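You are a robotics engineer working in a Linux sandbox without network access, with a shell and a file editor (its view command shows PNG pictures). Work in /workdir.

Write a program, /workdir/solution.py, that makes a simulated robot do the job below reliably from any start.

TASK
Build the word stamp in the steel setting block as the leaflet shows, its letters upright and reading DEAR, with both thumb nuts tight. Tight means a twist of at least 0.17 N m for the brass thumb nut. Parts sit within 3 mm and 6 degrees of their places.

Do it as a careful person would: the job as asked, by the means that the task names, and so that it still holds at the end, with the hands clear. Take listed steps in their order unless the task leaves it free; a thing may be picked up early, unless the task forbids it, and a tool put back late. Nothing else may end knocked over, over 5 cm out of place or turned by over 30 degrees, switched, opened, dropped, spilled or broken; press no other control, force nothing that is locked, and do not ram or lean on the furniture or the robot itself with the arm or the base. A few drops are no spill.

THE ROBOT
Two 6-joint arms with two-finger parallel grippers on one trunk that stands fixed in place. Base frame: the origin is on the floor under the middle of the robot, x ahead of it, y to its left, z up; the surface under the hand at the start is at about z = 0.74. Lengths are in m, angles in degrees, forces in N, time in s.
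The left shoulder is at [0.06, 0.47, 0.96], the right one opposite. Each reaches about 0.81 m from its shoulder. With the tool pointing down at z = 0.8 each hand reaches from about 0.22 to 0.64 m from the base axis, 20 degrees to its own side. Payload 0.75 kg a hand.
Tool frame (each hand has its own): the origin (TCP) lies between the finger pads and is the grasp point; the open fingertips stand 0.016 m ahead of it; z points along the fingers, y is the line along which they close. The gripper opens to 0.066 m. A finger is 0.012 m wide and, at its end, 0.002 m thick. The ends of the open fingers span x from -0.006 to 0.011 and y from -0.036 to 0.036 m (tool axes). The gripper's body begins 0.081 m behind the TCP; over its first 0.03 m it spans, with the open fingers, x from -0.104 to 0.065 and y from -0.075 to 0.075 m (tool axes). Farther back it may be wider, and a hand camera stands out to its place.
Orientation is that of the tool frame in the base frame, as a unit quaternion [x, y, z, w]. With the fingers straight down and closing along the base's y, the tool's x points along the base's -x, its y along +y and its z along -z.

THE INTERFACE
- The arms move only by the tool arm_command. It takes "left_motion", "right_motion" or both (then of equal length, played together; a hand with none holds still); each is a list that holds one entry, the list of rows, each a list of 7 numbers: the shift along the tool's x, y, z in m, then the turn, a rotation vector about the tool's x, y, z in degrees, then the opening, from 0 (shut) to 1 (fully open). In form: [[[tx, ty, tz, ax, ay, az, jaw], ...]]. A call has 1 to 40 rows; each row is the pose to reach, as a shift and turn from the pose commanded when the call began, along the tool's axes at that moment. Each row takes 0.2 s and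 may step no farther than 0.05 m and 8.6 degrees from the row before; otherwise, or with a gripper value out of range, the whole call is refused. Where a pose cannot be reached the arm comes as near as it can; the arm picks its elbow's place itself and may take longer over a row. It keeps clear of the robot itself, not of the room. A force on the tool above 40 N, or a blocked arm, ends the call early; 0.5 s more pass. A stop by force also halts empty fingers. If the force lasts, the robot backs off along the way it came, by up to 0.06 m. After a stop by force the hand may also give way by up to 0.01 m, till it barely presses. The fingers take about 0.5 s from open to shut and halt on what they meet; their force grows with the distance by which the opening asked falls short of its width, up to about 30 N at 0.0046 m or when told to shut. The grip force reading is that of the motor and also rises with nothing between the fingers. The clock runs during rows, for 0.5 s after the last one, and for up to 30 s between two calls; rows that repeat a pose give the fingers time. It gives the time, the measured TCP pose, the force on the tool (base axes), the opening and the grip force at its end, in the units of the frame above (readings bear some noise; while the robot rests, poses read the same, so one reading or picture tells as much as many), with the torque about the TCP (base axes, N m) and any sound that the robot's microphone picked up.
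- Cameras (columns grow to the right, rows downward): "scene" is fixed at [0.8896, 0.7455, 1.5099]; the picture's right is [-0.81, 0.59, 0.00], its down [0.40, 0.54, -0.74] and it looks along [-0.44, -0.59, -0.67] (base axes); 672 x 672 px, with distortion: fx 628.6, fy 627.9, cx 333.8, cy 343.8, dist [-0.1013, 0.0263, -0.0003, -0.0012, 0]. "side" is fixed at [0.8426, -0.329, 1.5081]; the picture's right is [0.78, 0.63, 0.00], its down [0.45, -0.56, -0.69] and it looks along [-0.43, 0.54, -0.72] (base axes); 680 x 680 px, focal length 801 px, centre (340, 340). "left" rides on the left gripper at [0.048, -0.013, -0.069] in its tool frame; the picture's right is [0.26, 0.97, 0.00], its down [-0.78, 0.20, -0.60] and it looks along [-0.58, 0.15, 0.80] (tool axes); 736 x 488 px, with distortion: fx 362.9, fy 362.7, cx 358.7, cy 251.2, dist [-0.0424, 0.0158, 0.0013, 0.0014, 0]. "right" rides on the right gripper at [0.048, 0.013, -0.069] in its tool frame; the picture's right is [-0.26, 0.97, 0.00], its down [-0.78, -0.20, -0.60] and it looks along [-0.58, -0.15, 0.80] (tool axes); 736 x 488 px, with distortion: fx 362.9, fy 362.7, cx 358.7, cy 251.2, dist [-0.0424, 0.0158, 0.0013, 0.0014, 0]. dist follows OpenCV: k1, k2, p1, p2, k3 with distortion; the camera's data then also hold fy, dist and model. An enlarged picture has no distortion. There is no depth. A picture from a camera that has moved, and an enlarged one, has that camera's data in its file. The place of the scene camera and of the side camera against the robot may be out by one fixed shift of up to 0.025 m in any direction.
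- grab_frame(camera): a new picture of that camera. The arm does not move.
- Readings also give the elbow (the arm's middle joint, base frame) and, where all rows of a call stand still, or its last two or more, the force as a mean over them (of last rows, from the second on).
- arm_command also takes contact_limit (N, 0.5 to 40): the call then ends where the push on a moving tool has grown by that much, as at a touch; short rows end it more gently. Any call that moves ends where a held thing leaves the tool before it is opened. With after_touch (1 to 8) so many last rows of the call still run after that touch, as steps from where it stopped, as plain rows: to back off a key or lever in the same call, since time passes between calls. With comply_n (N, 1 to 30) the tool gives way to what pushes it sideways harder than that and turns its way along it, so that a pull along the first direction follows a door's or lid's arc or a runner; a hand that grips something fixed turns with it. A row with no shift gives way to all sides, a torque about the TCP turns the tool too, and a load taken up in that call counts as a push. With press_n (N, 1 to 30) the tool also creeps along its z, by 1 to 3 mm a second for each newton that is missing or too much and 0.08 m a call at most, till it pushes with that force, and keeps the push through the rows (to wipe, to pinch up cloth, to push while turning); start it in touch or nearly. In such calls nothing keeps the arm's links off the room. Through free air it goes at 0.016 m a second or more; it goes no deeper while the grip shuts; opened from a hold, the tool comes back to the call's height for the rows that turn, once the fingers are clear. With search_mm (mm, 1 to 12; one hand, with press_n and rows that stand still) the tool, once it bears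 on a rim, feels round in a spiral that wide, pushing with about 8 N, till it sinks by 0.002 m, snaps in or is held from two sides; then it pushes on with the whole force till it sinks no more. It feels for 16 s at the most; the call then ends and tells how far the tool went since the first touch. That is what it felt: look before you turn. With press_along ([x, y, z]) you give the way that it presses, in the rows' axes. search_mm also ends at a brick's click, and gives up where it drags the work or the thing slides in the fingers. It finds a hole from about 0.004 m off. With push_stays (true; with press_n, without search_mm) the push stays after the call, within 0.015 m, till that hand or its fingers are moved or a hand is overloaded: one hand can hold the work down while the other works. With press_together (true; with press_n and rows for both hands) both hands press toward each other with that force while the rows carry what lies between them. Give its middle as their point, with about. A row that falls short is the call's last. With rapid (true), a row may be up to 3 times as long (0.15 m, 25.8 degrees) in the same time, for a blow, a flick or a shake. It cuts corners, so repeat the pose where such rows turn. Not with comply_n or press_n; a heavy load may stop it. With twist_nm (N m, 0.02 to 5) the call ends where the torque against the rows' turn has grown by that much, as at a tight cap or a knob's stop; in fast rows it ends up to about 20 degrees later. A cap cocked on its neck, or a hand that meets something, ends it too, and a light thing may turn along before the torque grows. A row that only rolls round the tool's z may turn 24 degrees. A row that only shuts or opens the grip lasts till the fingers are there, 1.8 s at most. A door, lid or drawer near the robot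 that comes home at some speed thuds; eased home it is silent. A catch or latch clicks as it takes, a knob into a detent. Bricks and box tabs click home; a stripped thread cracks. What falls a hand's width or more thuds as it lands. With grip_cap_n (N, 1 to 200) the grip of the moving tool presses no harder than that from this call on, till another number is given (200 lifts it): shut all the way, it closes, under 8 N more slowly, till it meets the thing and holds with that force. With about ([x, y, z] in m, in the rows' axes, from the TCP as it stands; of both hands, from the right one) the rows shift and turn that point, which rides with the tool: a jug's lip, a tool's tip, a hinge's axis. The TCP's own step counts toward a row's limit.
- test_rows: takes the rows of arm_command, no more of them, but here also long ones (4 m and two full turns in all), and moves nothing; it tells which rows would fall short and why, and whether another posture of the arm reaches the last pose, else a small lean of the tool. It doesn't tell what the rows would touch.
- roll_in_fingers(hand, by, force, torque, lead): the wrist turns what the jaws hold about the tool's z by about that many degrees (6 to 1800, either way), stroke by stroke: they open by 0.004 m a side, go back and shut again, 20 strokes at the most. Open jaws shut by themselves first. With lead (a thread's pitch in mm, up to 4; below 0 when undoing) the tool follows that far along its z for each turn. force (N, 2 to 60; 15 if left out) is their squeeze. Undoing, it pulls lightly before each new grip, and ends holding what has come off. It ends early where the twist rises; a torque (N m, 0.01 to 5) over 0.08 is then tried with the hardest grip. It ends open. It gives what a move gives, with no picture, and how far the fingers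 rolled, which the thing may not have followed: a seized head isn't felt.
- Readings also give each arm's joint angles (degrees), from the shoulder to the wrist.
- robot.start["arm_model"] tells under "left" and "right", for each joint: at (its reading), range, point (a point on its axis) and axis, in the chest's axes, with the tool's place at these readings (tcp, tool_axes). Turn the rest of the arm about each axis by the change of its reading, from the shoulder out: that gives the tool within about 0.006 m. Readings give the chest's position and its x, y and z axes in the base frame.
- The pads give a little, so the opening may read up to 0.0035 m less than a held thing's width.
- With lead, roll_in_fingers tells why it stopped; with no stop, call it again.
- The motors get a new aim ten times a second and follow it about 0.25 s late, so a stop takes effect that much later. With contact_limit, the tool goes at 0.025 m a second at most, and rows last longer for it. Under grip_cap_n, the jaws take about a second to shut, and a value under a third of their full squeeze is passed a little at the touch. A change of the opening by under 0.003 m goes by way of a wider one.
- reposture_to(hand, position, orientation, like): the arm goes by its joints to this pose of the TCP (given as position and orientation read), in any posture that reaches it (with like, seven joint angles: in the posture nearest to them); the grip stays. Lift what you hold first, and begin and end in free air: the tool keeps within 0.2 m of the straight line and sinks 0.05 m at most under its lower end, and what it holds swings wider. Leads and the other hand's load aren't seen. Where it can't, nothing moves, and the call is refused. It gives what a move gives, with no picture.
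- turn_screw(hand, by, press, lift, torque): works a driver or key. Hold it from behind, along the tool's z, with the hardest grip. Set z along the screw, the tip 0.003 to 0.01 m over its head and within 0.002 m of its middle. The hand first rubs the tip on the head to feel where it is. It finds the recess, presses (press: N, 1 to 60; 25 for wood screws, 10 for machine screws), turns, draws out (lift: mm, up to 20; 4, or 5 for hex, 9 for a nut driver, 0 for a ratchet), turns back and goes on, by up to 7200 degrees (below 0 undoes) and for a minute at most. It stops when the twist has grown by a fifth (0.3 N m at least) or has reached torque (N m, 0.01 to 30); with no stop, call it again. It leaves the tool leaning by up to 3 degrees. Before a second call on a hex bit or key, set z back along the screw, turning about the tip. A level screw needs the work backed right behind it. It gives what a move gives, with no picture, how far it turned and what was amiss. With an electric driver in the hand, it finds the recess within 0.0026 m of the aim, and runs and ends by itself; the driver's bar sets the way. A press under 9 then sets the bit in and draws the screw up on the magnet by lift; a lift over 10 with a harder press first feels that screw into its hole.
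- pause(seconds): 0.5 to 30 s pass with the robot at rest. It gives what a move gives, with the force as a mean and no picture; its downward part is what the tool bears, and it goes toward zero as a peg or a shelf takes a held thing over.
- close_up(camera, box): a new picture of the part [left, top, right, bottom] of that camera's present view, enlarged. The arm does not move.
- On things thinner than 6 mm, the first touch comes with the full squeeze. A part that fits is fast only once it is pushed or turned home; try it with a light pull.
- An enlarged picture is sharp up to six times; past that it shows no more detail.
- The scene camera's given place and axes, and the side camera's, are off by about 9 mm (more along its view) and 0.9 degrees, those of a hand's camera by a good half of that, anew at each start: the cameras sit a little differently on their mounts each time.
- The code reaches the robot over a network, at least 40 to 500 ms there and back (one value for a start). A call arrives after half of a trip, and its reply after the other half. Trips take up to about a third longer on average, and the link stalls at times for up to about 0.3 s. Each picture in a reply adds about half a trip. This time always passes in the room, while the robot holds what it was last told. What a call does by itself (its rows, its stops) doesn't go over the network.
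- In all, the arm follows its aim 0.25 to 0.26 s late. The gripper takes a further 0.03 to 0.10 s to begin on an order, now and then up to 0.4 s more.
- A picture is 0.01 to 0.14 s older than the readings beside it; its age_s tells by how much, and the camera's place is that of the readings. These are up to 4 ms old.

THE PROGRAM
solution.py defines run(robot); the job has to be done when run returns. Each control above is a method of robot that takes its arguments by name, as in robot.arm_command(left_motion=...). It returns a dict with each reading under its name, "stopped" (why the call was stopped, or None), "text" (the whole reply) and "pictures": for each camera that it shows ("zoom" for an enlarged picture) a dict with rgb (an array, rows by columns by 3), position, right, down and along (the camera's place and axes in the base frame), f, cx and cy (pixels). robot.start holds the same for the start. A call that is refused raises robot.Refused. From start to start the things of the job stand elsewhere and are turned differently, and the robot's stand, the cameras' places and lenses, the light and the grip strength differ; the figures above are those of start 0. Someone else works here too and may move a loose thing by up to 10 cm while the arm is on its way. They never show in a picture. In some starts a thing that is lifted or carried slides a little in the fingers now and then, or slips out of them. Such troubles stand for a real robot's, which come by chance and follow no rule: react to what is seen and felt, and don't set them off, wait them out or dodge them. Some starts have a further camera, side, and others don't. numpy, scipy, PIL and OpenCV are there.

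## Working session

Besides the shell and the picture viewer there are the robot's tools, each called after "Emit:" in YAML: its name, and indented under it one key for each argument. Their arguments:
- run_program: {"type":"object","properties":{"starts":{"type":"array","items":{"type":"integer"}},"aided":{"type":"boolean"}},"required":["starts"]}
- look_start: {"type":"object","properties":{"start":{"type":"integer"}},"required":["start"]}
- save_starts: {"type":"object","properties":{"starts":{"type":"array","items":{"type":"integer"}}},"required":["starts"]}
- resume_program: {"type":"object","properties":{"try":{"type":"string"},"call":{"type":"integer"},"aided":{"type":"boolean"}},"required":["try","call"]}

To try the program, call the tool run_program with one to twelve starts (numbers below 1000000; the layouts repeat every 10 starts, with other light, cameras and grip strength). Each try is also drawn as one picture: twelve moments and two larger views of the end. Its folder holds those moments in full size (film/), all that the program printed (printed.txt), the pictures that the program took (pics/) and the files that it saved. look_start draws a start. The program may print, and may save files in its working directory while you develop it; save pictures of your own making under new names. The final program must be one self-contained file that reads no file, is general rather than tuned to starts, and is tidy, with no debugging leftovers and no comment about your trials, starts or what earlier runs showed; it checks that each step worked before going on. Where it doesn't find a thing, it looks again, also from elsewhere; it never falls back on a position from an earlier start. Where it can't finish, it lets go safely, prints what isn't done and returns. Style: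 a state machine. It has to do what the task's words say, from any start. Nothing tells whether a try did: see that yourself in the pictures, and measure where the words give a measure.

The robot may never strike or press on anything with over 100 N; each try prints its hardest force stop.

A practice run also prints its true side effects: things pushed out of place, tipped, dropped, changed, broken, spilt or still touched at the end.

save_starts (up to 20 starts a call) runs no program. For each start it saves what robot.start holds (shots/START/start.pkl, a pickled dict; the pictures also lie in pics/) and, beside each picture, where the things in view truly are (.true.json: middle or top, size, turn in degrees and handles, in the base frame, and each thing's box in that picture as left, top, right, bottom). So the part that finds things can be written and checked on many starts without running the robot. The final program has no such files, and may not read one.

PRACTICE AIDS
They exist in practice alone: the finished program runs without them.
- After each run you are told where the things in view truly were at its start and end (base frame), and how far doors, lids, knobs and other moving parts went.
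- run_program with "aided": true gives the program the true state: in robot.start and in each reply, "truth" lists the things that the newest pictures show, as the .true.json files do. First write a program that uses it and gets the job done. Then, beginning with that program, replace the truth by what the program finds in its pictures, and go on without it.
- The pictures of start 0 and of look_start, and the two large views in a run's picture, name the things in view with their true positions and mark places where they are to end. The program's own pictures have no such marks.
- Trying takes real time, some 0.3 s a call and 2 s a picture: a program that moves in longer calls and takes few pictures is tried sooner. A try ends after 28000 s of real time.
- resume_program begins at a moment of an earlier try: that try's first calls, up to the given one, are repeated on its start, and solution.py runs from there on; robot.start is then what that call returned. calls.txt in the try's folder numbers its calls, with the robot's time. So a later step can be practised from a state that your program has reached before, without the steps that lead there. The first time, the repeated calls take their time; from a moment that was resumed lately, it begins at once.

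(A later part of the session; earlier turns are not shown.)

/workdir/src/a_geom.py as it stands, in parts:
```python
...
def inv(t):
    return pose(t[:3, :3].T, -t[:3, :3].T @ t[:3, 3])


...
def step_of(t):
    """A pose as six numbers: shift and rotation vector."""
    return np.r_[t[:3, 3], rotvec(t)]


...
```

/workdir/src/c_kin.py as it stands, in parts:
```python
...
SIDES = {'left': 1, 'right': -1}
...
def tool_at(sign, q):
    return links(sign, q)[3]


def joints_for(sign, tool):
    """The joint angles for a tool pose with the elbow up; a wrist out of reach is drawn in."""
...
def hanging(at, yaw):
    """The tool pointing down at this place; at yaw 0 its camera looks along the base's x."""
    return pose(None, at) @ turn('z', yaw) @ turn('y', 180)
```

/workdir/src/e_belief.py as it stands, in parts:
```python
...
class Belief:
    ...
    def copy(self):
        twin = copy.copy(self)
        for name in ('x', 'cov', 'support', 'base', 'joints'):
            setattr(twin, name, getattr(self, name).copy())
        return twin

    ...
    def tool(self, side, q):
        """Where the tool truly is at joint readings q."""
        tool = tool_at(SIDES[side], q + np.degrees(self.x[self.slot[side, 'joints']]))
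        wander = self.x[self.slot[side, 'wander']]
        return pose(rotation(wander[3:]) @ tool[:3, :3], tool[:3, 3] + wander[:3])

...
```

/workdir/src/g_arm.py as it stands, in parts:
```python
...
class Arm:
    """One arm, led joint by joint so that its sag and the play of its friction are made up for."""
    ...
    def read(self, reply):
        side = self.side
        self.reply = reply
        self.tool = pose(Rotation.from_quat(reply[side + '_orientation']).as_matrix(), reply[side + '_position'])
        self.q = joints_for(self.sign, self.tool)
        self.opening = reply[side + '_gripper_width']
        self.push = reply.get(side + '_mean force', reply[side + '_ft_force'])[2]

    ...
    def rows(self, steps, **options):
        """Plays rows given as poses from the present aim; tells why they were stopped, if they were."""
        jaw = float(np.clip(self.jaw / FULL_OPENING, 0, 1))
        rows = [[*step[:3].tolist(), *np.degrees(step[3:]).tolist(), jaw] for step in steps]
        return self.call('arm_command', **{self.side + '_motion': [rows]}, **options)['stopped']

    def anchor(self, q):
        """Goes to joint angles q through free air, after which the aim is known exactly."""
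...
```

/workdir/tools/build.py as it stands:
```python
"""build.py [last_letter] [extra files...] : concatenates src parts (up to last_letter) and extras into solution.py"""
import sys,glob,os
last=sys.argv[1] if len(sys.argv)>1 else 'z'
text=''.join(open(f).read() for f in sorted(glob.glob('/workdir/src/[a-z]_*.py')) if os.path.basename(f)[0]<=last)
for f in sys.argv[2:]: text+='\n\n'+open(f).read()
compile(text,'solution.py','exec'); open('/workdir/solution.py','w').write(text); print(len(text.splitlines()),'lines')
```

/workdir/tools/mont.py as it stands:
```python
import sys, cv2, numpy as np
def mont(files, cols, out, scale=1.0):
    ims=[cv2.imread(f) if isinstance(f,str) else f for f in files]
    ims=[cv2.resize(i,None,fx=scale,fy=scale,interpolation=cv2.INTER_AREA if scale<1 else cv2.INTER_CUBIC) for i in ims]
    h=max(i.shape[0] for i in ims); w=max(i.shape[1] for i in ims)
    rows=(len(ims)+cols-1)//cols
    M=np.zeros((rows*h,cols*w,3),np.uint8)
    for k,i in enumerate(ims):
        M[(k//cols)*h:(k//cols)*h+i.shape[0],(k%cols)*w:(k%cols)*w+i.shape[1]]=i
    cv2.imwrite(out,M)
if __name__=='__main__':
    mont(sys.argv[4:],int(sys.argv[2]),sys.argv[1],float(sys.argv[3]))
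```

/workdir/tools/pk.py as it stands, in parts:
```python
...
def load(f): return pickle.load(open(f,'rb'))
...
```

Emit:
run_program:
  starts: [20,23,24,25,27,28,29]

```text
start 20: the program ran to its end; ended at 130 s after 76 calls; force stops 0; side effects: none; picture: runs/010_start20/film.png
truly, at the start (base frame, m): steel setting block middle [0.481, 0.105, 0.748], turned -102.0 degrees; letter frame middle [0.368, 0.099, 0.765], turned 87.0 degrees; letter block middle [0.478, 0.227, 0.756], turned -171.0 degrees; letter block middle [0.331, -0.166, 0.756], turned -86.0 degrees; letter block middle [0.314, 0.216, 0.756], turned 6.0 degrees; letter block middle [0.297, -0.02, 0.756], turned -150.0 degrees; red stamp handle middle [0.493, -0.062, 0.768], turned 17.0 degrees; brass thumb nut middle [0.442, -0.136, 0.747], turned -88.0 degrees; brass thumb nut middle [0.289, 0.085, 0.747], turned -176.0 degrees; teal cipher disc middle [0.39, -0.205, 0.746], turned 12.0 degrees; white end cap middle [0.315, -0.215, 0.75], turned 90.0 degrees; yellow cipher disc middle [0.47, -0.205, 0.746], turned 137.0 degrees; pencil middle [0.621, -0.04, 0.827], turned 91.0 degrees; colored pencil middle [0.621, -0.031, 0.826], turned 90.0 degrees; colored pencil middle [0.621, -0.023, 0.827], turned 89.0 degrees; stamp leaflet middle [0.39, 0.479, 0.873], turned -90.0 degrees
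truly, at the end (base frame, m): steel setting block middle [0.481, 0.105, 0.748], turned -102.0 degrees; letter frame middle [0.368, 0.099, 0.765], turned 87.0 degrees; letter block middle [0.478, 0.227, 0.756], turned -171.0 degrees; letter block middle [0.331, -0.166, 0.756], turned -86.0 degrees; letter block middle [0.314, 0.216, 0.756], turned 6.0 degrees; letter block middle [0.297, -0.02, 0.756], turned -150.0 degrees; red stamp handle middle [0.493, -0.062, 0.768], turned 17.0 degrees; brass thumb nut middle [0.442, -0.136, 0.747], turned -88.0 degrees; brass thumb nut middle [0.289, 0.085, 0.747], turned -176.0 degrees; white end cap middle [0.315, -0.215, 0.75], turned 90.0 degrees; teal cipher disc middle [0.39, -0.205, 0.746], turned 12.0 degrees; steel knurled nut middle [0.312, -0.29, 0.747], turned 90.0 degrees; red cipher disc middle [0.39, -0.285, 0.746], turned -176.0 degrees; yellow cipher disc middle [0.47, -0.205, 0.746], turned 137.0 degrees; purple cipher disc middle [0.47, -0.285, 0.746], turned -82.0 degrees; maple bridge middle [0.33, -0.405, 0.745], turned -87.0 degrees
 0.9,-0.6,0.3 -1.0,-1.1,0.5 -0.4,0.1,1.0 0.7,0.7,1.0 | -0.1,0.0,1.2 0.4,0.5,0.1 -0.0,0.2,0.8 -0.0,0.1,0.7 0.1,-0.1,-0.0 0.5,0.1,0.3
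 0.6,0.1,-1.9 -1.1,0.7,-0.6 0.1,1.9,-0.7 -0.1,-1.1,-0.6 | 0.2,-0.1,-0.8 -1.2,-1.1,-2.6 -0.5,-0.9,-0.1 1.1,0.9,1.1 0.2,0.1,-0.4 0.3,0.1,1.2
 -1.7,-0.1,-2.3 -0.5,1.3,0.9 0.7,0.2,1.6 0.1,-0.3,0.5 | -0.0,-0.3,0.2 -0.7,-1.0,-3.6 1.2,1.2,4.3 -0.8,-1.0,-2.5 -0.5,-0.7,-0.5 0.7,1.0,0.9
 0.9,0.5,1.6 0.4,0.1,0.4 0.3,0.0,0.1 0.2,-0.2,-0.1 | -0.0,0.0,-0.5 -0.2,-0.2,0.2 0.2,0.0,1.2 0.3,0.3,0.3 -0.0,0.0,-0.4 -0.0,0.0,-0.2
 0.5,-1.0,-0.9 0.3,0.1,-0.7 0.4,0.3,-0.7 0.1,0.6,-0.8 | 0.2,0.6,-0.8 -0.5,-1.6,-1.1 -0.9,0.0,-0.1 -0.4,0.3,0.4 -0.4,0.4,1.7 -0.1,0.4,0.3
 2.3,0.3,1.8 -1.3,-0.3,-1.4 0.1,1.4,1.0 1.3,0.6,3.4 | -1.5,-0.9,-0.1 -0.5,-0.6,-0.9 -0.6,-0.4,0.4 0.6,0.5,-1.0 0.2,-0.2,0.7 0.4,0.2,0.7

start 23: the program ran to its end; ended at 145 s after 76 calls; force stops 0; side effects: none; picture: runs/010_start23/film.png
truly, at the start (base frame, m): steel setting block middle [0.485, 0.052, 0.748], turned -107.0 degrees; letter frame middle [0.391, 0.09, 0.765], turned -86.0 degrees; letter block middle [0.406, -0.097, 0.756], turned 71.0 degrees; letter block middle [0.438, 0.228, 0.756], turned -71.0 degrees; letter block middle [0.301, 0.188, 0.756], turned -160.0 degrees; letter block middle [0.491, 0.183, 0.756], turned 106.0 degrees; red stamp handle middle [0.309, 0.091, 0.768], turned 79.0 degrees; brass thumb nut middle [0.356, -0.07, 0.747], turned 106.0 degrees; brass thumb nut middle [0.351, -0.132, 0.747], turned 167.0 degrees; used-up tape core middle [0.545, 0.22, 0.749], turned 90.0 degrees; ink pad lid middle [0.571, 0.31, 0.743], turned to 178.0 degrees (shut 0.0, open 178.0); white end cap middle [0.315, -0.215, 0.75], turned 90.0 degrees; teal cipher disc middle [0.39, -0.205, 0.746], turned 12.0 degrees; tape spool middle [0.617, 0.061, 0.784], turned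 160.0 degrees; tape roll middle [0.621, 0.06, 0.783], turned 160.0 degrees; black pen middle [0.632, 0.146, 0.745], turned 22.0 degrees
truly, at the end (base frame, m): steel setting block middle [0.485, 0.052, 0.748], turned -107.0 degrees; letter frame middle [0.391, 0.09, 0.765], turned -86.0 degrees; letter block middle [0.406, -0.097, 0.756], turned 71.0 degrees; letter block middle [0.438, 0.228, 0.756], turned -71.0 degrees; letter block middle [0.301, 0.188, 0.756], turned -160.0 degrees; letter block middle [0.491, 0.183, 0.756], turned 106.0 degrees; red stamp handle middle [0.309, 0.091, 0.768], turned 79.0 degrees; brass thumb nut middle [0.356, -0.07, 0.747], turned 106.0 degrees; brass thumb nut middle [0.351, -0.132, 0.747], turned 167.0 degrees; white end cap middle [0.315, -0.215, 0.75], turned 90.0 degrees; teal cipher disc middle [0.39, -0.205, 0.746], turned 12.0 degrees; steel knurled nut middle [0.312, -0.29, 0.747], turned 90.0 degrees; red cipher disc middle [0.39, -0.285, 0.746], turned -176.0 degrees; yellow cipher disc middle [0.47, -0.205, 0.746], turned 137.0 degrees; purple cipher disc middle [0.47, -0.285, 0.746], turned -82.0 degrees; maple bridge middle [0.33, -0.405, 0.745], turned -87.0 degrees
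truly, parts that move: ink pad lid turns from 0 (shut) to 178 (open) degrees: 178 at the start, 178 to 178 on the way, 178 at the end
 -0.0,-0.6,1.1 0.3,-0.5,0.7 -0.5,-0.3,0.1 -0.5,-0.4,-0.1 | -0.2,-0.2,-0.3 0.5,0.3,-0.7 0.1,0.0,0.1 -0.0,-0.1,0.2 0.7,0.4,0.2 0.3,0.1,0.6
 0.7,-0.4,-1.5 -0.9,0.9,-0.5 0.9,0.9,-1.6 -0.4,-0.2,-0.5 | 0.0,0.2,-0.3 0.2,0.3,0.4 -0.6,-0.8,-1.2 -0.2,-0.2,1.1 0.1,0.1,0.6 -0.8,-1.1,-4.3
 1.1,0.5,1.4 -0.1,0.1,0.6 -1.1,-0.9,0.5 -0.6,-0.6,-0.1 | -0.6,-0.5,-0.3 0.2,0.5,2.3 -0.1,-0.1,-0.1 0.2,0.5,1.1 1.0,-0.3,0.2 -0.1,0.4,0.8
 -0.9,-1.9,-0.9 -0.3,-0.2,-2.0 -1.2,0.4,-1.0 0.9,0.2,0.1 | 0.7,0.7,0.5 -0.9,-0.4,-1.1 -0.2,-0.3,0.2 -0.6,-0.5,1.0 0.6,0.3,0.9 0.4,0.3,1.8
 -0.5,0.7,-1.5 -0.5,0.8,-1.1 0.1,0.1,0.0 0.4,0.3,0.6 | 0.5,0.4,1.0 0.0,-0.6,1.0 0.2,-0.2,-0.7 0.0,-0.1,-0.6 -1.0,0.6,-0.1 -0.2,-0.6,-0.7
 0.5,1.5,3.4 0.5,1.0,0.4 -0.7,-0.5,-0.9 -0.4,-0.3,-1.3 | -0.0,-0.1,1.4 -0.8,-1.4,-1.2 -0.2,-0.7,0.1 0.1,-0.3,0.4 0.5,0.3,1.1 -0.2,1.1,-0.1

start 24: the program ran to its end; ended at 137 s after 76 calls; force stops 0; side effects: none; picture: runs/010_start24/film.png
truly, at the start (base frame, m): steel setting block middle [0.497, 0.081, 0.748], turned -88.0 degrees; letter frame middle [0.393, 0.024, 0.765], turned -94.0 degrees; letter block middle [0.516, -0.073, 0.756], turned 40.0 degrees; letter block middle [0.369, 0.183, 0.756], turned 25.0 degrees; letter block middle [0.292, 0.137, 0.756], turned -59.0 degrees; letter block middle [0.374, 0.137, 0.756], turned 114.0 degrees; red stamp handle middle [0.312, 0.034, 0.768], turned 63.0 degrees; brass thumb nut middle [0.327, -0.171, 0.747], turned 82.0 degrees; brass thumb nut middle [0.459, -0.1, 0.747], turned 84.0 degrees; white end cap middle [0.315, -0.215, 0.75], turned 90.0 degrees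; teal cipher disc middle [0.39, -0.205, 0.746], turned 12.0 degrees; steel knurled nut middle [0.312, -0.29, 0.747], turned 90.0 degrees; yellow cipher disc middle [0.47, -0.205, 0.746], turned 137.0 degrees; red cipher disc middle [0.39, -0.285, 0.746], turned -176.0 degrees; used-up tape core middle [0.545, 0.22, 0.749], turned 90.0 degrees; purple cipher disc middle [0.47, -0.285, 0.746], turned -82.0 degrees
truly, at the end (base frame, m): steel setting block middle [0.497, 0.081, 0.748], turned -88.0 degrees; letter frame middle [0.393, 0.024, 0.765], turned -94.0 degrees; letter block middle [0.516, -0.073, 0.756], turned 40.0 degrees; letter block middle [0.369, 0.183, 0.756], turned 25.0 degrees; letter block middle [0.292, 0.137, 0.756], turned -59.0 degrees; letter block middle [0.374, 0.137, 0.756], turned 114.0 degrees; red stamp handle middle [0.312, 0.034, 0.768], turned 63.0 degrees; brass thumb nut middle [0.327, -0.171, 0.747], turned 82.0 degrees; brass thumb nut middle [0.459, -0.1, 0.747], turned 84.0 degrees; white end cap middle [0.315, -0.215, 0.75], turned 90.0 degrees; teal cipher disc middle [0.39, -0.205, 0.746], turned 12.0 degrees; steel knurled nut middle [0.312, -0.29, 0.747], turned 90.0 degrees; red cipher disc middle [0.39, -0.285, 0.746], turned -176.0 degrees; yellow cipher disc middle [0.47, -0.205, 0.746], turned 137.0 degrees; purple cipher disc middle [0.47, -0.285, 0.746], turned -82.0 degrees; maple bridge middle [0.33, -0.405, 0.745], turned -87.0 degrees
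 0.1,0.4,-1.7 -0.0,-0.5,-0.6 1.3,0.5,1.0 -0.0,0.8,2.5 | 1.3,1.6,2.5 1.7,-0.1,0.4 0.3,-0.3,-0.8 -1.5,-2.0,-2.1 -0.6,0.4,0.3 1.5,0.3,2.7
 2.3,-0.6,-0.2 0.1,-0.7,-3.4 -0.1,-0.3,-0.4 0.6,2.2,2.2 | -0.8,0.4,1.3 -0.1,1.1,1.0 0.0,-1.0,-1.8 -0.7,-0.5,1.3 0.8,1.1,1.6 -0.7,-0.7,-2.3
 0.5,0.6,-0.3 0.1,0.2,-0.1 -0.8,-0.4,-0.2 -0.8,-0.3,0.2 | -0.1,-0.7,0.5 -0.4,0.1,0.2 -0.0,0.5,2.4 -0.3,-0.1,-0.8 -0.0,0.2,1.4 -0.5,-0.3,-0.8
 1.9,0.1,0.2 -0.0,-1.3,-0.3 -1.1,-0.1,0.1 0.1,-0.2,0.4 | 0.8,0.5,0.3 -0.0,-0.3,0.7 -0.4,-0.6,1.0 -0.1,-0.1,0.7 -0.1,-0.1,0.7 0.7,0.4,0.8
 -1.2,1.0,-2.0 -1.2,1.1,-0.1 0.1,0.1,1.1 -1.0,-0.8,-2.8 | 0.6,0.7,2.1 -0.1,-1.2,-0.9 0.2,-0.8,1.3 1.5,0.0,1.6 0.1,0.8,1.0 -0.5,0.2,0.1
 0.2,0.4,-0.4 -0.1,-0.4,0.1 -0.1,-0.1,0.2 -0.2,0.0,0.4 | -0.2,0.0,0.6 0.2,0.1,1.3 0.5,0.8,0.7 0.1,0.1,0.2 -0.0,-0.2,0.2 0.5,0.5,-0.7

start 25: the program ran to its end; ended at 131 s after 76 calls; force stops 0; side effects: none; picture: runs/010_start25/film.png
truly, at the start (base frame, m): steel setting block middle [0.463, 0.152, 0.748], turned -91.0 degrees; letter frame middle [0.363, 0.138, 0.765], turned -86.0 degrees; letter block middle [0.407, -0.083, 0.756], turned 69.0 degrees; letter block middle [0.296, 0.093, 0.756], turned 25.0 degrees; letter block middle [0.427, 0.283, 0.756], turned 115.0 degrees; letter block middle [0.39, 0.24, 0.756], turned 1.0 degrees; red stamp handle middle [0.302, -0.036, 0.768], turned -97.0 degrees; brass thumb nut middle [0.461, 0.028, 0.747], turned -142.0 degrees; brass thumb nut middle [0.367, -0.006, 0.747], turned -155.0 degrees; white end cap middle [0.315, -0.165, 0.75], turned 90.0 degrees; teal cipher disc middle [0.39, -0.155, 0.746], turned 12.0 degrees; steel knurled nut middle [0.312, -0.24, 0.747], turned 90.0 degrees; used-up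 tape core middle [0.545, 0.27, 0.749], turned 90.0 degrees; yellow cipher disc middle [0.47, -0.155, 0.746], turned 137.0 degrees; red cipher disc middle [0.39, -0.235, 0.746], turned -176.0 degrees; purple cipher disc middle [0.47, -0.235, 0.746], turned -82.0 degrees
truly, at the end (base frame, m): steel setting block middle [0.463, 0.152, 0.748], turned -91.0 degrees; letter frame middle [0.363, 0.138, 0.765], turned -86.0 degrees; letter block middle [0.407, -0.083, 0.756], turned 69.0 degrees; letter block middle [0.296, 0.093, 0.756], turned 25.0 degrees; letter block middle [0.427, 0.283, 0.756], turned 115.0 degrees; letter block middle [0.39, 0.24, 0.756], turned 1.0 degrees; red stamp handle middle [0.302, -0.036, 0.768], turned -97.0 degrees; brass thumb nut middle [0.461, 0.028, 0.747], turned -142.0 degrees; brass thumb nut middle [0.367, -0.006, 0.747], turned -155.0 degrees; white end cap middle [0.315, -0.165, 0.75], turned 90.0 degrees; teal cipher disc middle [0.39, -0.155, 0.746], turned 12.0 degrees; steel knurled nut middle [0.312, -0.24, 0.747], turned 90.0 degrees; red cipher disc middle [0.39, -0.235, 0.746], turned -176.0 degrees; yellow cipher disc middle [0.47, -0.155, 0.746], turned 137.0 degrees; purple cipher disc middle [0.47, -0.235, 0.746], turned -82.0 degrees; maple bridge middle [0.33, -0.355, 0.745], turned -87.0 degrees
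truly, parts that move: ink pad lid turns from 0 (shut) to 178 (open) degrees: 178 at the start, 178 to 178 on the way, 178 at the end
 1.1,0.0,-2.9 -0.1,-1.2,0.9 0.8,1.1,3.5 0.9,1.5,2.4 | 0.7,0.1,0.7 0.3,-0.4,1.0 0.3,-0.1,-0.4 0.9,1.0,-0.5 -1.1,-0.6,-1.4 -0.8,-0.2,0.8
 0.2,0.5,-0.5 0.2,0.6,-0.5 0.2,0.6,-0.5 1.3,-0.2,-0.5 | -0.3,0.2,-1.6 -0.9,-0.5,-0.1 -0.4,0.2,1.0 0.6,-0.9,-0.2 -1.1,-0.1,-3.0 -1.3,-0.3,-0.6
 1.0,-0.1,-0.2 -0.2,-0.2,0.1 -0.1,-0.2,0.4 -0.0,0.1,0.6 | 0.1,0.1,1.0 0.1,0.3,-0.6 -0.9,-0.6,-1.9 -1.0,-0.7,0.6 1.9,0.4,2.6 0.9,1.0,1.5
 -0.6,0.5,-0.3 0.1,-0.8,-0.3 0.1,-0.8,-0.1 -0.1,-0.2,0.1 | 0.1,-0.2,0.4 0.5,0.6,1.0 1.2,0.1,0.7 -0.3,-1.5,-1.6 -1.3,0.3,0.1 0.7,1.0,0.8
 0.3,-1.7,-0.6 0.2,1.0,-1.0 0.8,0.5,-1.2 0.5,0.3,0.6 | 0.5,0.6,1.1 0.2,0.7,-1.3 -0.1,0.3,-0.3 -0.2,-1.0,-1.6 -0.6,-0.9,-0.2 -0.7,-0.5,0.1
 -0.1,2.5,2.3 0.1,0.5,1.1 -0.0,0.3,0.6 -0.8,-0.5,-0.7 | -0.7,-0.7,-1.7 1.5,-0.2,-0.0 0.1,-0.2,-0.7 -0.1,0.2,0.8 0.3,0.6,0.3 -0.4,-0.2,0.6

start 27: the program ran to its end; ended at 157 s after 76 calls; force stops 0; side effects: none; picture: runs/010_start27/film.png
truly, at the start (base frame, m): steel setting block middle [0.484, 0.0, 0.748], turned 73.0 degrees; letter frame middle [0.376, -0.013, 0.765], turned -85.0 degrees; letter block middle [0.367, -0.132, 0.756], turned 178.0 degrees; letter block middle [0.457, 0.168, 0.756], turned -2.0 degrees; letter block middle [0.357, 0.22, 0.756], turned 70.0 degrees; letter block middle [0.32, 0.022, 0.756], turned -90.0 degrees; red stamp handle middle [0.298, 0.152, 0.768], turned 98.0 degrees; brass thumb nut middle [0.374, 0.097, 0.747], turned -16.0 degrees; brass thumb nut middle [0.293, -0.093, 0.747], turned 112.0 degrees; white end cap middle [0.315, -0.215, 0.75], turned 90.0 degrees; teal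 cipher disc middle [0.39, -0.205, 0.746], turned 12.0 degrees; yellow cipher disc middle [0.47, -0.205, 0.746], turned 137.0 degrees; steel knurled nut middle [0.312, -0.29, 0.747], turned 90.0 degrees; red cipher disc middle [0.39, -0.285, 0.746], turned -176.0 degrees; pencil middle [0.621, -0.04, 0.827], turned 91.0 degrees; colored pencil middle [0.621, -0.031, 0.826], turned 90.0 degrees
truly, at the end (base frame, m): steel setting block middle [0.484, 0.0, 0.748], turned 73.0 degrees; letter frame middle [0.376, -0.013, 0.765], turned -85.0 degrees; letter block middle [0.367, -0.132, 0.756], turned 178.0 degrees; letter block middle [0.457, 0.168, 0.756], turned -2.0 degrees; letter block middle [0.357, 0.22, 0.756], turned 70.0 degrees; letter block middle [0.32, 0.022, 0.756], turned -90.0 degrees; red stamp handle middle [0.298, 0.152, 0.768], turned 98.0 degrees; brass thumb nut middle [0.374, 0.097, 0.747], turned -16.0 degrees; brass thumb nut middle [0.293, -0.093, 0.747], turned 112.0 degrees; white end cap middle [0.315, -0.215, 0.75], turned 90.0 degrees; teal cipher disc middle [0.39, -0.205, 0.746], turned 12.0 degrees; steel knurled nut middle [0.312, -0.29, 0.747], turned 90.0 degrees; red cipher disc middle [0.39, -0.285, 0.746], turned -176.0 degrees; yellow cipher disc middle [0.47, -0.205, 0.746], turned 137.0 degrees; purple cipher disc middle [0.47, -0.285, 0.746], turned -82.0 degrees; maple bridge middle [0.33, -0.405, 0.745], turned -87.0 degrees
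 2.4,-0.8,0.9 0.3,-0.4,0.2 -1.0,0.6,-0.0 0.3,0.8,0.3 | 0.5,1.1,0.4 0.2,-0.3,1.3 -0.2,-0.7,0.6 -0.1,-0.6,-0.3 0.2,-0.1,0.4 -1.4,0.7,-2.1
 -0.3,0.3,-0.0 -0.4,0.2,-0.9 0.1,0.9,-2.5 -0.2,0.5,1.7 | 0.2,-1.1,-4.0 -0.3,0.1,0.6 -0.6,-0.4,-1.2 -0.3,0.1,-1.6 -0.3,0.3,-0.0 1.2,-0.5,1.9
 -0.1,-0.1,-1.2 -1.2,0.5,0.2 0.3,0.7,2.2 -0.1,-0.4,-2.2 | 0.4,-0.4,2.9 1.0,-0.2,-0.2 -0.5,-0.4,-1.1 -0.5,-0.4,1.3 0.1,0.3,-0.4 0.1,1.0,1.5
 1.4,0.8,1.0 -1.3,-1.5,-0.2 -0.4,-0.3,-0.6 -0.5,-0.2,-1.1 | 1.1,1.2,1.0 1.4,-0.4,0.8 -0.2,0.5,1.8 -0.3,0.5,0.3 0.2,-0.4,0.1 0.3,-0.5,0.1
 -1.2,-0.3,-1.8 0.5,0.7,1.8 0.0,0.1,-1.4 -0.5,-0.1,-1.1 | -0.4,0.1,0.5 0.7,0.3,0.7 0.2,0.0,0.5 -1.5,0.3,-1.6 0.3,0.6,0.3 -0.3,-0.1,0.0
 -0.2,0.0,1.1 -0.0,0.1,0.5 -0.1,-0.1,0.2 -0.3,-0.1,-0.1 | -0.3,-0.2,-0.3 0.2,0.2,-1.0 0.5,-0.4,0.6 0.6,-0.1,0.6 0.5,-0.1,0.2 -0.5,0.4,-0.2

start 28: the program ran to its end; ended at 129 s after 76 calls; force stops 0; side effects: none; picture: runs/010_start28/film.png
truly, at the start (base frame, m): steel setting block middle [0.426, 0.14, 0.748], turned -123.0 degrees; letter frame middle [0.292, -0.003, 0.765], turned -77.0 degrees; letter block middle [0.395, 0.329, 0.756], turned 22.0 degrees; letter block middle [0.503, 0.303, 0.756], turned -89.0 degrees; letter block middle [0.32, 0.335, 0.756], turned -1.0 degrees; letter block middle [0.418, 0.258, 0.756], turned 48.0 degrees; red stamp handle middle [0.299, 0.215, 0.768], turned -84.0 degrees; brass thumb nut middle [0.412, 0.015, 0.747], turned -77.0 degrees; brass thumb nut middle [0.517, -0.003, 0.747], turned 36.0 degrees; white end cap middle [0.315, -0.115, 0.75], turned 90.0 degrees; teal cipher disc middle [0.39, -0.105, 0.746], turned 12.0 degrees; stamp leaflet middle [0.367, 0.595, 0.873], turned -91.0 degrees;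 steel knurled nut middle [0.312, -0.19, 0.747], turned 90.0 degrees; yellow cipher disc middle [0.47, -0.105, 0.746], turned 137.0 degrees; red cipher disc middle [0.39, -0.185, 0.746], turned -176.0 degrees; purple cipher disc middle [0.47, -0.185, 0.746], turned -82.0 degrees
truly, at the end (base frame, m): steel setting block middle [0.426, 0.14, 0.748], turned -123.0 degrees; letter frame middle [0.292, -0.003, 0.765], turned -77.0 degrees; letter block middle [0.395, 0.329, 0.756], turned 22.0 degrees; letter block middle [0.503, 0.303, 0.756], turned -89.0 degrees; letter block middle [0.32, 0.335, 0.756], turned -1.0 degrees; letter block middle [0.418, 0.258, 0.756], turned 48.0 degrees; red stamp handle middle [0.299, 0.215, 0.768], turned -84.0 degrees; brass thumb nut middle [0.412, 0.015, 0.747], turned -77.0 degrees; brass thumb nut middle [0.517, -0.003, 0.747], turned 36.0 degrees; white end cap middle [0.315, -0.115, 0.75], turned 90.0 degrees; steel knurled nut middle [0.312, -0.19, 0.747], turned 90.0 degrees; teal cipher disc middle [0.39, -0.105, 0.746], turned 12.0 degrees; red cipher disc middle [0.39, -0.185, 0.746], turned -176.0 degrees; yellow cipher disc middle [0.47, -0.105, 0.746], turned 137.0 degrees; purple cipher disc middle [0.47, -0.185, 0.746], turned -82.0 degrees; maple bridge middle [0.33, -0.305, 0.745], turned -87.0 degrees
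 -1.3,1.1,0.7 -0.1,-0.1,-2.0 0.7,-0.3,-1.1 1.5,-0.7,0.1 | 0.9,0.2,1.1 -0.7,-1.2,-0.3 -0.0,-0.6,1.2 -0.0,-0.2,0.3 0.3,-0.1,0.5 -0.4,-0.9,-1.2
 0.7,-0.3,-0.3 -0.8,0.7,-0.1 -0.2,-0.1,-0.6 -0.1,0.0,-0.6 | -0.1,0.0,-0.6 0.4,-0.4,1.7 0.6,-0.3,-2.5 -0.3,-1.3,-3.1 0.2,-0.5,0.3 -1.9,-0.7,-4.5
 0.5,-0.1,0.1 -0.3,-1.1,0.7 -0.5,2.0,3.7 0.8,0.7,2.3 | 0.5,0.5,0.2 0.5,0.5,1.9 -0.5,-0.8,0.2 0.1,0.0,1.9 -0.5,-0.8,-2.7 -0.6,-1.1,-1.4
 0.3,-0.6,0.4 -0.1,0.6,0.6 0.7,-0.3,0.7 -0.3,-1.2,1.0 | 0.1,0.1,-0.1 0.1,0.5,0.9 -0.0,-0.5,0.5 1.0,0.6,1.6 -0.1,0.3,-0.2 -0.4,0.1,0.1
 0.0,-0.8,-1.2 0.2,1.2,2.3 -1.7,-1.0,-2.9 0.5,0.1,0.1 | -0.7,-0.5,0.7 -0.7,-1.6,-2.8 -0.2,-0.6,-0.7 0.1,-0.2,1.6 0.1,0.0,-0.5 -0.2,0.5,0.0
 -0.1,0.8,3.2 -0.2,0.6,1.0 -1.1,-0.1,-0.9 -1.2,-0.2,-2.6 | 0.6,0.2,-0.4 0.6,-0.1,-0.0 0.2,-0.4,-1.2 0.4,0.0,0.5 -1.0,-0.2,-0.8 -0.8,-0.7,0.2

start 29: the program ran to its end; ended at 132 s after 76 calls; force stops 0; side effects: none; picture: runs/010_start29/film.png
truly, at the start (base frame, m): steel setting block middle [0.455, 0.17, 0.748], turned -90.0 degrees; letter frame middle [0.369, 0.102, 0.765], turned -89.0 degrees; letter block middle [0.516, 0.213, 0.756], turned -138.0 degrees; letter block middle [0.376, 0.332, 0.756], turned 151.0 degrees; letter block middle [0.418, 0.019, 0.756], turned -170.0 degrees; letter block middle [0.492, 0.293, 0.756], turned 28.0 degrees; red stamp handle middle [0.307, 0.214, 0.768], turned -98.0 degrees; brass thumb nut middle [0.383, -0.03, 0.747], turned 19.0 degrees; brass thumb nut middle [0.489, 0.012, 0.747], turned -103.0 degrees; white end cap middle [0.315, -0.115, 0.75], turned 90.0 degrees; teal cipher disc middle [0.39, -0.105, 0.746], turned 12.0 degrees; used-up tape core middle [0.545, 0.32, 0.749], turned 90.0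 degrees; yellow cipher disc middle [0.47, -0.105, 0.746], turned 137.0 degrees; steel knurled nut middle [0.312, -0.19, 0.747], turned 90.0 degrees; red cipher disc middle [0.39, -0.185, 0.746], turned -176.0 degrees; ink pad lid middle [0.571, 0.41, 0.743], turned to 178.0 degrees (shut 0.0, open 178.0)
truly, at the end (base frame, m): steel setting block middle [0.455, 0.17, 0.748], turned -90.0 degrees; letter frame middle [0.369, 0.102, 0.765], turned -89.0 degrees; letter block middle [0.516, 0.213, 0.756], turned -138.0 degrees; letter block middle [0.376, 0.332, 0.756], turned 151.0 degrees; letter block middle [0.418, 0.019, 0.756], turned -170.0 degrees; letter block middle [0.492, 0.293, 0.756], turned 28.0 degrees; red stamp handle middle [0.307, 0.214, 0.768], turned -98.0 degrees; brass thumb nut middle [0.383, -0.03, 0.747], turned 19.0 degrees; brass thumb nut middle [0.489, 0.012, 0.747], turned -103.0 degrees; white end cap middle [0.315, -0.115, 0.75], turned 90.0 degrees; steel knurled nut middle [0.312, -0.19, 0.747], turned 90.0 degrees; teal cipher disc middle [0.39, -0.105, 0.746], turned 12.0 degrees; red cipher disc middle [0.39, -0.185, 0.746], turned -176.0 degrees; yellow cipher disc middle [0.47, -0.105, 0.746], turned 137.0 degrees; maple bridge middle [0.33, -0.305, 0.745], turned -87.0 degrees; purple cipher disc middle [0.47, -0.185, 0.746], turned -82.0 degrees
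truly, parts that move: ink pad lid turns from 0 (shut) to 178 (open) degrees: 178 at the start, 178 to 178 on the way, 178 at the end
 1.3,0.5,1.0 0.5,-0.3,1.0 -1.4,-0.7,1.4 1.1,-0.6,0.8 | -0.1,0.1,-0.2 0.6,0.9,1.3 0.8,1.1,0.8 -0.5,-0.2,-1.0 -0.9,-0.5,-0.5 0.4,-0.5,0.1
 -0.2,1.3,-2.8 1.1,0.2,1.5 0.1,0.6,0.3 -0.5,-0.1,-1.0 | -0.5,-0.3,-0.6 0.4,0.2,-1.2 -0.1,0.5,1.1 -1.1,0.0,-1.6 0.2,-1.3,-3.1 0.1,0.2,-0.1
 -1.0,-2.2,-2.4 0.3,1.4,0.7 0.3,0.4,2.9 0.3,1.4,-1.2 | 0.6,0.9,1.3 -1.3,-2.7,-6.8 -0.5,0.3,1.2 -0.7,0.1,1.6 -0.5,-0.7,0.1 0.1,-0.5,2.2
 2.3,0.9,-0.9 0.2,0.9,0.0 -0.0,-0.9,-0.1 -0.1,-0.9,0.2 | -0.6,1.0,0.6 -0.8,-1.1,-0.9 -0.8,-1.1,1.5 0.5,0.5,0.7 0.7,0.6,0.9 0.5,0.4,2.0
 -0.9,-0.1,-1.3 -0.5,0.6,0.0 0.5,-0.2,0.6 0.3,1.0,0.2 | -0.2,0.6,0.5 0.0,-2.1,-1.5 -1.2,-0.9,-1.3 -1.3,-0.6,-0.9 0.2,0.5,0.6 0.5,0.8,1.3
 1.4,1.4,2.0 -0.1,-0.3,0.7 -0.2,-0.4,0.5 -0.3,-0.6,0.1 | -0.9,-0.4,-0.6 0.2,0.7,1.2 0.3,0.6,0.4 0.3,-0.9,0.1 -0.2,0.3,0.2 -0.0,0.0,-0.3
```

```bash
cd /workdir; cat > exp/m3.py <<'E'
import pickle
def run(robot):
    A={s:Arm(robot,s) for s in SIDES}; L,R=A['left'],A['right']; log=[]
    R.anchor(joints_for(-1,hanging((.28,-.34,1.07),15)))
    L.anchor(joints_for(1,hanging((.33,.12,1.07),0)))
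    def to(c,n=1,rest=1):
        d=step_of(inv(tool_at(1,L.aim))@tool_at(1,c)); L.rows([d*(k+1)/n for k in range(n)]+[d]*rest); L.aim=c.copy()
    for pi,at in enumerate(((.46,.10,.88),)):
        L.anchor(joints_for(1,hanging(at,-60)))
        for js,amps in (((0,1),(.8,2.6)),((2,3),(1.6,1.)),((4,5),(1.,1.2))):
            c0=L.aim.copy(); d=np.zeros(6); d[list(js)]=amps
            to(c0-d*.3,3); to(c0,3); 
            for s in list(np.linspace(0,1,21)[1:])+list(np.linspace(1,0,21)[1:])+list(np.linspace(0,1,21)[1:]):
                to(c0+d*s); log.append((pi,js,L.aim.copy(),L.q.copy(),L.tool.copy(),L.reply['left_joint angles']))
            to(c0,3)
    pickle.dump(log,open('log.pkl','wb'))
E
python tools/build.py g exp/m3.py
```

```text
966 lines
```

Emit:
run_program:
  starts: [24,29]

```text
start 24: the program ran to its end; ended at 217 s after 192 calls; force stops 0; side effects: none; picture: runs/011_start24/film.png
truly, at the start (base frame, m): steel setting block middle [0.497, 0.081, 0.748], turned -88.0 degrees; letter frame middle [0.393, 0.024, 0.765], turned -94.0 degrees; letter block middle [0.516, -0.073, 0.756], turned 40.0 degrees; letter block middle [0.369, 0.183, 0.756], turned 25.0 degrees; letter block middle [0.292, 0.137, 0.756], turned -59.0 degrees; letter block middle [0.374, 0.137, 0.756], turned 114.0 degrees; red stamp handle middle [0.312, 0.034, 0.768], turned 63.0 degrees; brass thumb nut middle [0.327, -0.171, 0.747], turned 82.0 degrees; brass thumb nut middle [0.459, -0.1, 0.747], turned 84.0 degrees; white end cap middle [0.315, -0.215, 0.75], turned 90.0 degrees; teal cipher disc middle [0.39, -0.205, 0.746], turned 12.0 degrees; steel knurled nut middle [0.312, -0.29, 0.747], turned 90.0 degrees; yellow cipher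 disc middle [0.47, -0.205, 0.746], turned 137.0 degrees; red cipher disc middle [0.39, -0.285, 0.746], turned -176.0 degrees; used-up tape core middle [0.545, 0.22, 0.749], turned 90.0 degrees; purple cipher disc middle [0.47, -0.285, 0.746], turned -82.0 degrees
truly, at the end (base frame, m): steel setting block middle [0.497, 0.081, 0.748], turned -88.0 degrees; letter frame middle [0.393, 0.024, 0.765], turned -94.0 degrees; letter block middle [0.516, -0.073, 0.756], turned 40.0 degrees; letter block middle [0.369, 0.183, 0.756], turned 25.0 degrees; letter block middle [0.292, 0.137, 0.756], turned -59.0 degrees; letter block middle [0.374, 0.137, 0.756], turned 114.0 degrees; red stamp handle middle [0.312, 0.034, 0.768], turned 63.0 degrees; brass thumb nut middle [0.327, -0.171, 0.747], turned 82.0 degrees; brass thumb nut middle [0.459, -0.1, 0.747], turned 84.0 degrees; tape spool middle [0.617, 0.061, 0.784], turned 160.0 degrees; tape roll middle [0.621, 0.06, 0.783], turned 160.0 degrees; used-up tape core middle [0.545, 0.22, 0.749], turned 90.0 degrees; tape dispenser middle [0.618, 0.061, 0.768], turned 160.0 degrees; colored pencil middle [0.621, -0.023, 0.827], turned 89.0 degrees; colored pencil middle [0.621, -0.031, 0.826], turned 90.0 degrees; pencil middle [0.621, -0.04, 0.827], turned 91.0 degrees

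start 29: the program ran to its end; ended at 200 s after 192 calls; force stops 0; side effects: none; picture: runs/011_start29/film.png
truly, at the start (base frame, m): steel setting block middle [0.455, 0.17, 0.748], turned -90.0 degrees; letter frame middle [0.369, 0.102, 0.765], turned -89.0 degrees; letter block middle [0.516, 0.213, 0.756], turned -138.0 degrees; letter block middle [0.376, 0.332, 0.756], turned 151.0 degrees; letter block middle [0.418, 0.019, 0.756], turned -170.0 degrees; letter block middle [0.492, 0.293, 0.756], turned 28.0 degrees; red stamp handle middle [0.307, 0.214, 0.768], turned -98.0 degrees; brass thumb nut middle [0.383, -0.03, 0.747], turned 19.0 degrees; brass thumb nut middle [0.489, 0.012, 0.747], turned -103.0 degrees; white end cap middle [0.315, -0.115, 0.75], turned 90.0 degrees; teal cipher disc middle [0.39, -0.105, 0.746], turned 12.0 degrees; used-up tape core middle [0.545, 0.32, 0.749], turned 90.0 degrees; yellow cipher disc middle [0.47, -0.105, 0.746], turned 137.0 degrees; steel knurled nut middle [0.312, -0.19, 0.747], turned 90.0 degrees; red cipher disc middle [0.39, -0.185, 0.746], turned -176.0 degrees; ink pad lid middle [0.571, 0.41, 0.743], turned to 178.0 degrees (shut 0.0, open 178.0)
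truly, at the end (base frame, m): steel setting block middle [0.455, 0.17, 0.748], turned -90.0 degrees; letter frame middle [0.369, 0.102, 0.765], turned -89.0 degrees; letter block middle [0.516, 0.213, 0.756], turned -138.0 degrees; letter block middle [0.376, 0.332, 0.756], turned 151.0 degrees; letter block middle [0.418, 0.019, 0.756], turned -170.0 degrees; letter block middle [0.492, 0.293, 0.756], turned 28.0 degrees; red stamp handle middle [0.307, 0.214, 0.768], turned -98.0 degrees; brass thumb nut middle [0.383, -0.03, 0.747], turned 19.0 degrees; brass thumb nut middle [0.489, 0.012, 0.747], turned -103.0 degrees; colored pencil middle [0.621, 0.077, 0.827], turned 89.0 degrees; colored pencil middle [0.621, 0.069, 0.826], turned 90.0 degrees; pencil middle [0.621, 0.06, 0.827], turned 91.0 degrees; tape spool middle [0.617, 0.161, 0.784], turned 160.0 degrees; tape roll middle [0.621, 0.16, 0.783], turned 160.0 degrees; tape dispenser middle [0.618, 0.161, 0.768], turned 160.0 degrees; pencil pot middle [0.639, 0.069, 0.788], turned 90.0 degrees
truly, parts that move: ink pad lid turns from 0 (shut) to 178 (open) degrees: 178 at the start, 178 to 178 on the way, 178 at the end
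```

```bash
cd /workdir; cat > tools/plot.py <<'E'
import numpy as np, cv2
def plot(series,title='',size=(420,320)):
    """series: list of (x,y[,colour])"""
    W,H=size; im=np.full((H,W,3),255,np.uint8); X=np.concatenate([s[0] for s in series]); Y=np.concatenate([s[1] for s in series])
    x0,x1,y0,y1=X.min(),X.max()+1e-9,Y.min(),Y.max()+1e-9; cols=[(200,0,0),(0,0,220),(0,150,0),(0,130,200),(150,0,150),(80,80,80)]
    for i,s in enumerate(series):
        P=np.c_[40+(np.array(s[0])-x0)/(x1-x0)*(W-50),H-20-(np.array(s[1])-y0)/(y1-y0)*(H-40)].astype(np.int32)
        cv2.polylines(im,[P],False,cols[i%6],1,cv2.LINE_AA)
        for p in P: cv2.circle(im,tuple(map(int,p)),2,cols[i%6],-1)
    f=lambda t,p:cv2.putText(im,t,p,0,.42,(0,0,0),1,cv2.LINE_AA)
    f(title,(60,12)); f('%.2f'%y1,(0,24)); f('%.2f'%y0,(0,H-20)); f('%.2f'%x0,(36,H-4)); f('%.2f'%x1,(W-50,H-4)); return im
E
cat > exp/m3a.py <<'E'
exec(open('/workdir/tools/dev.py').read()); from plot import plot
ims=[]
for f in sys.argv[1:]:
    L=pickle.load(open(f,'rb'))
    for j in range(6):
        S=[l for l in L if j in l[1]]; c=np.array([l[2][j] for l in S]); q=np.array([l[3][j] for l in S]); q=q-c[0]; c=c-c[0]
        ims.append(plot([(c[k:k+20],q[k:k+20]) for k in (0,20,40)],'q%d vs c'%j))
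mont(ims,3,'view/a.png',1)
E
python exp/m3a.py runs/011_start24/log.pkl runs/011_start29/log.pkl
```

```text
(no output)
```

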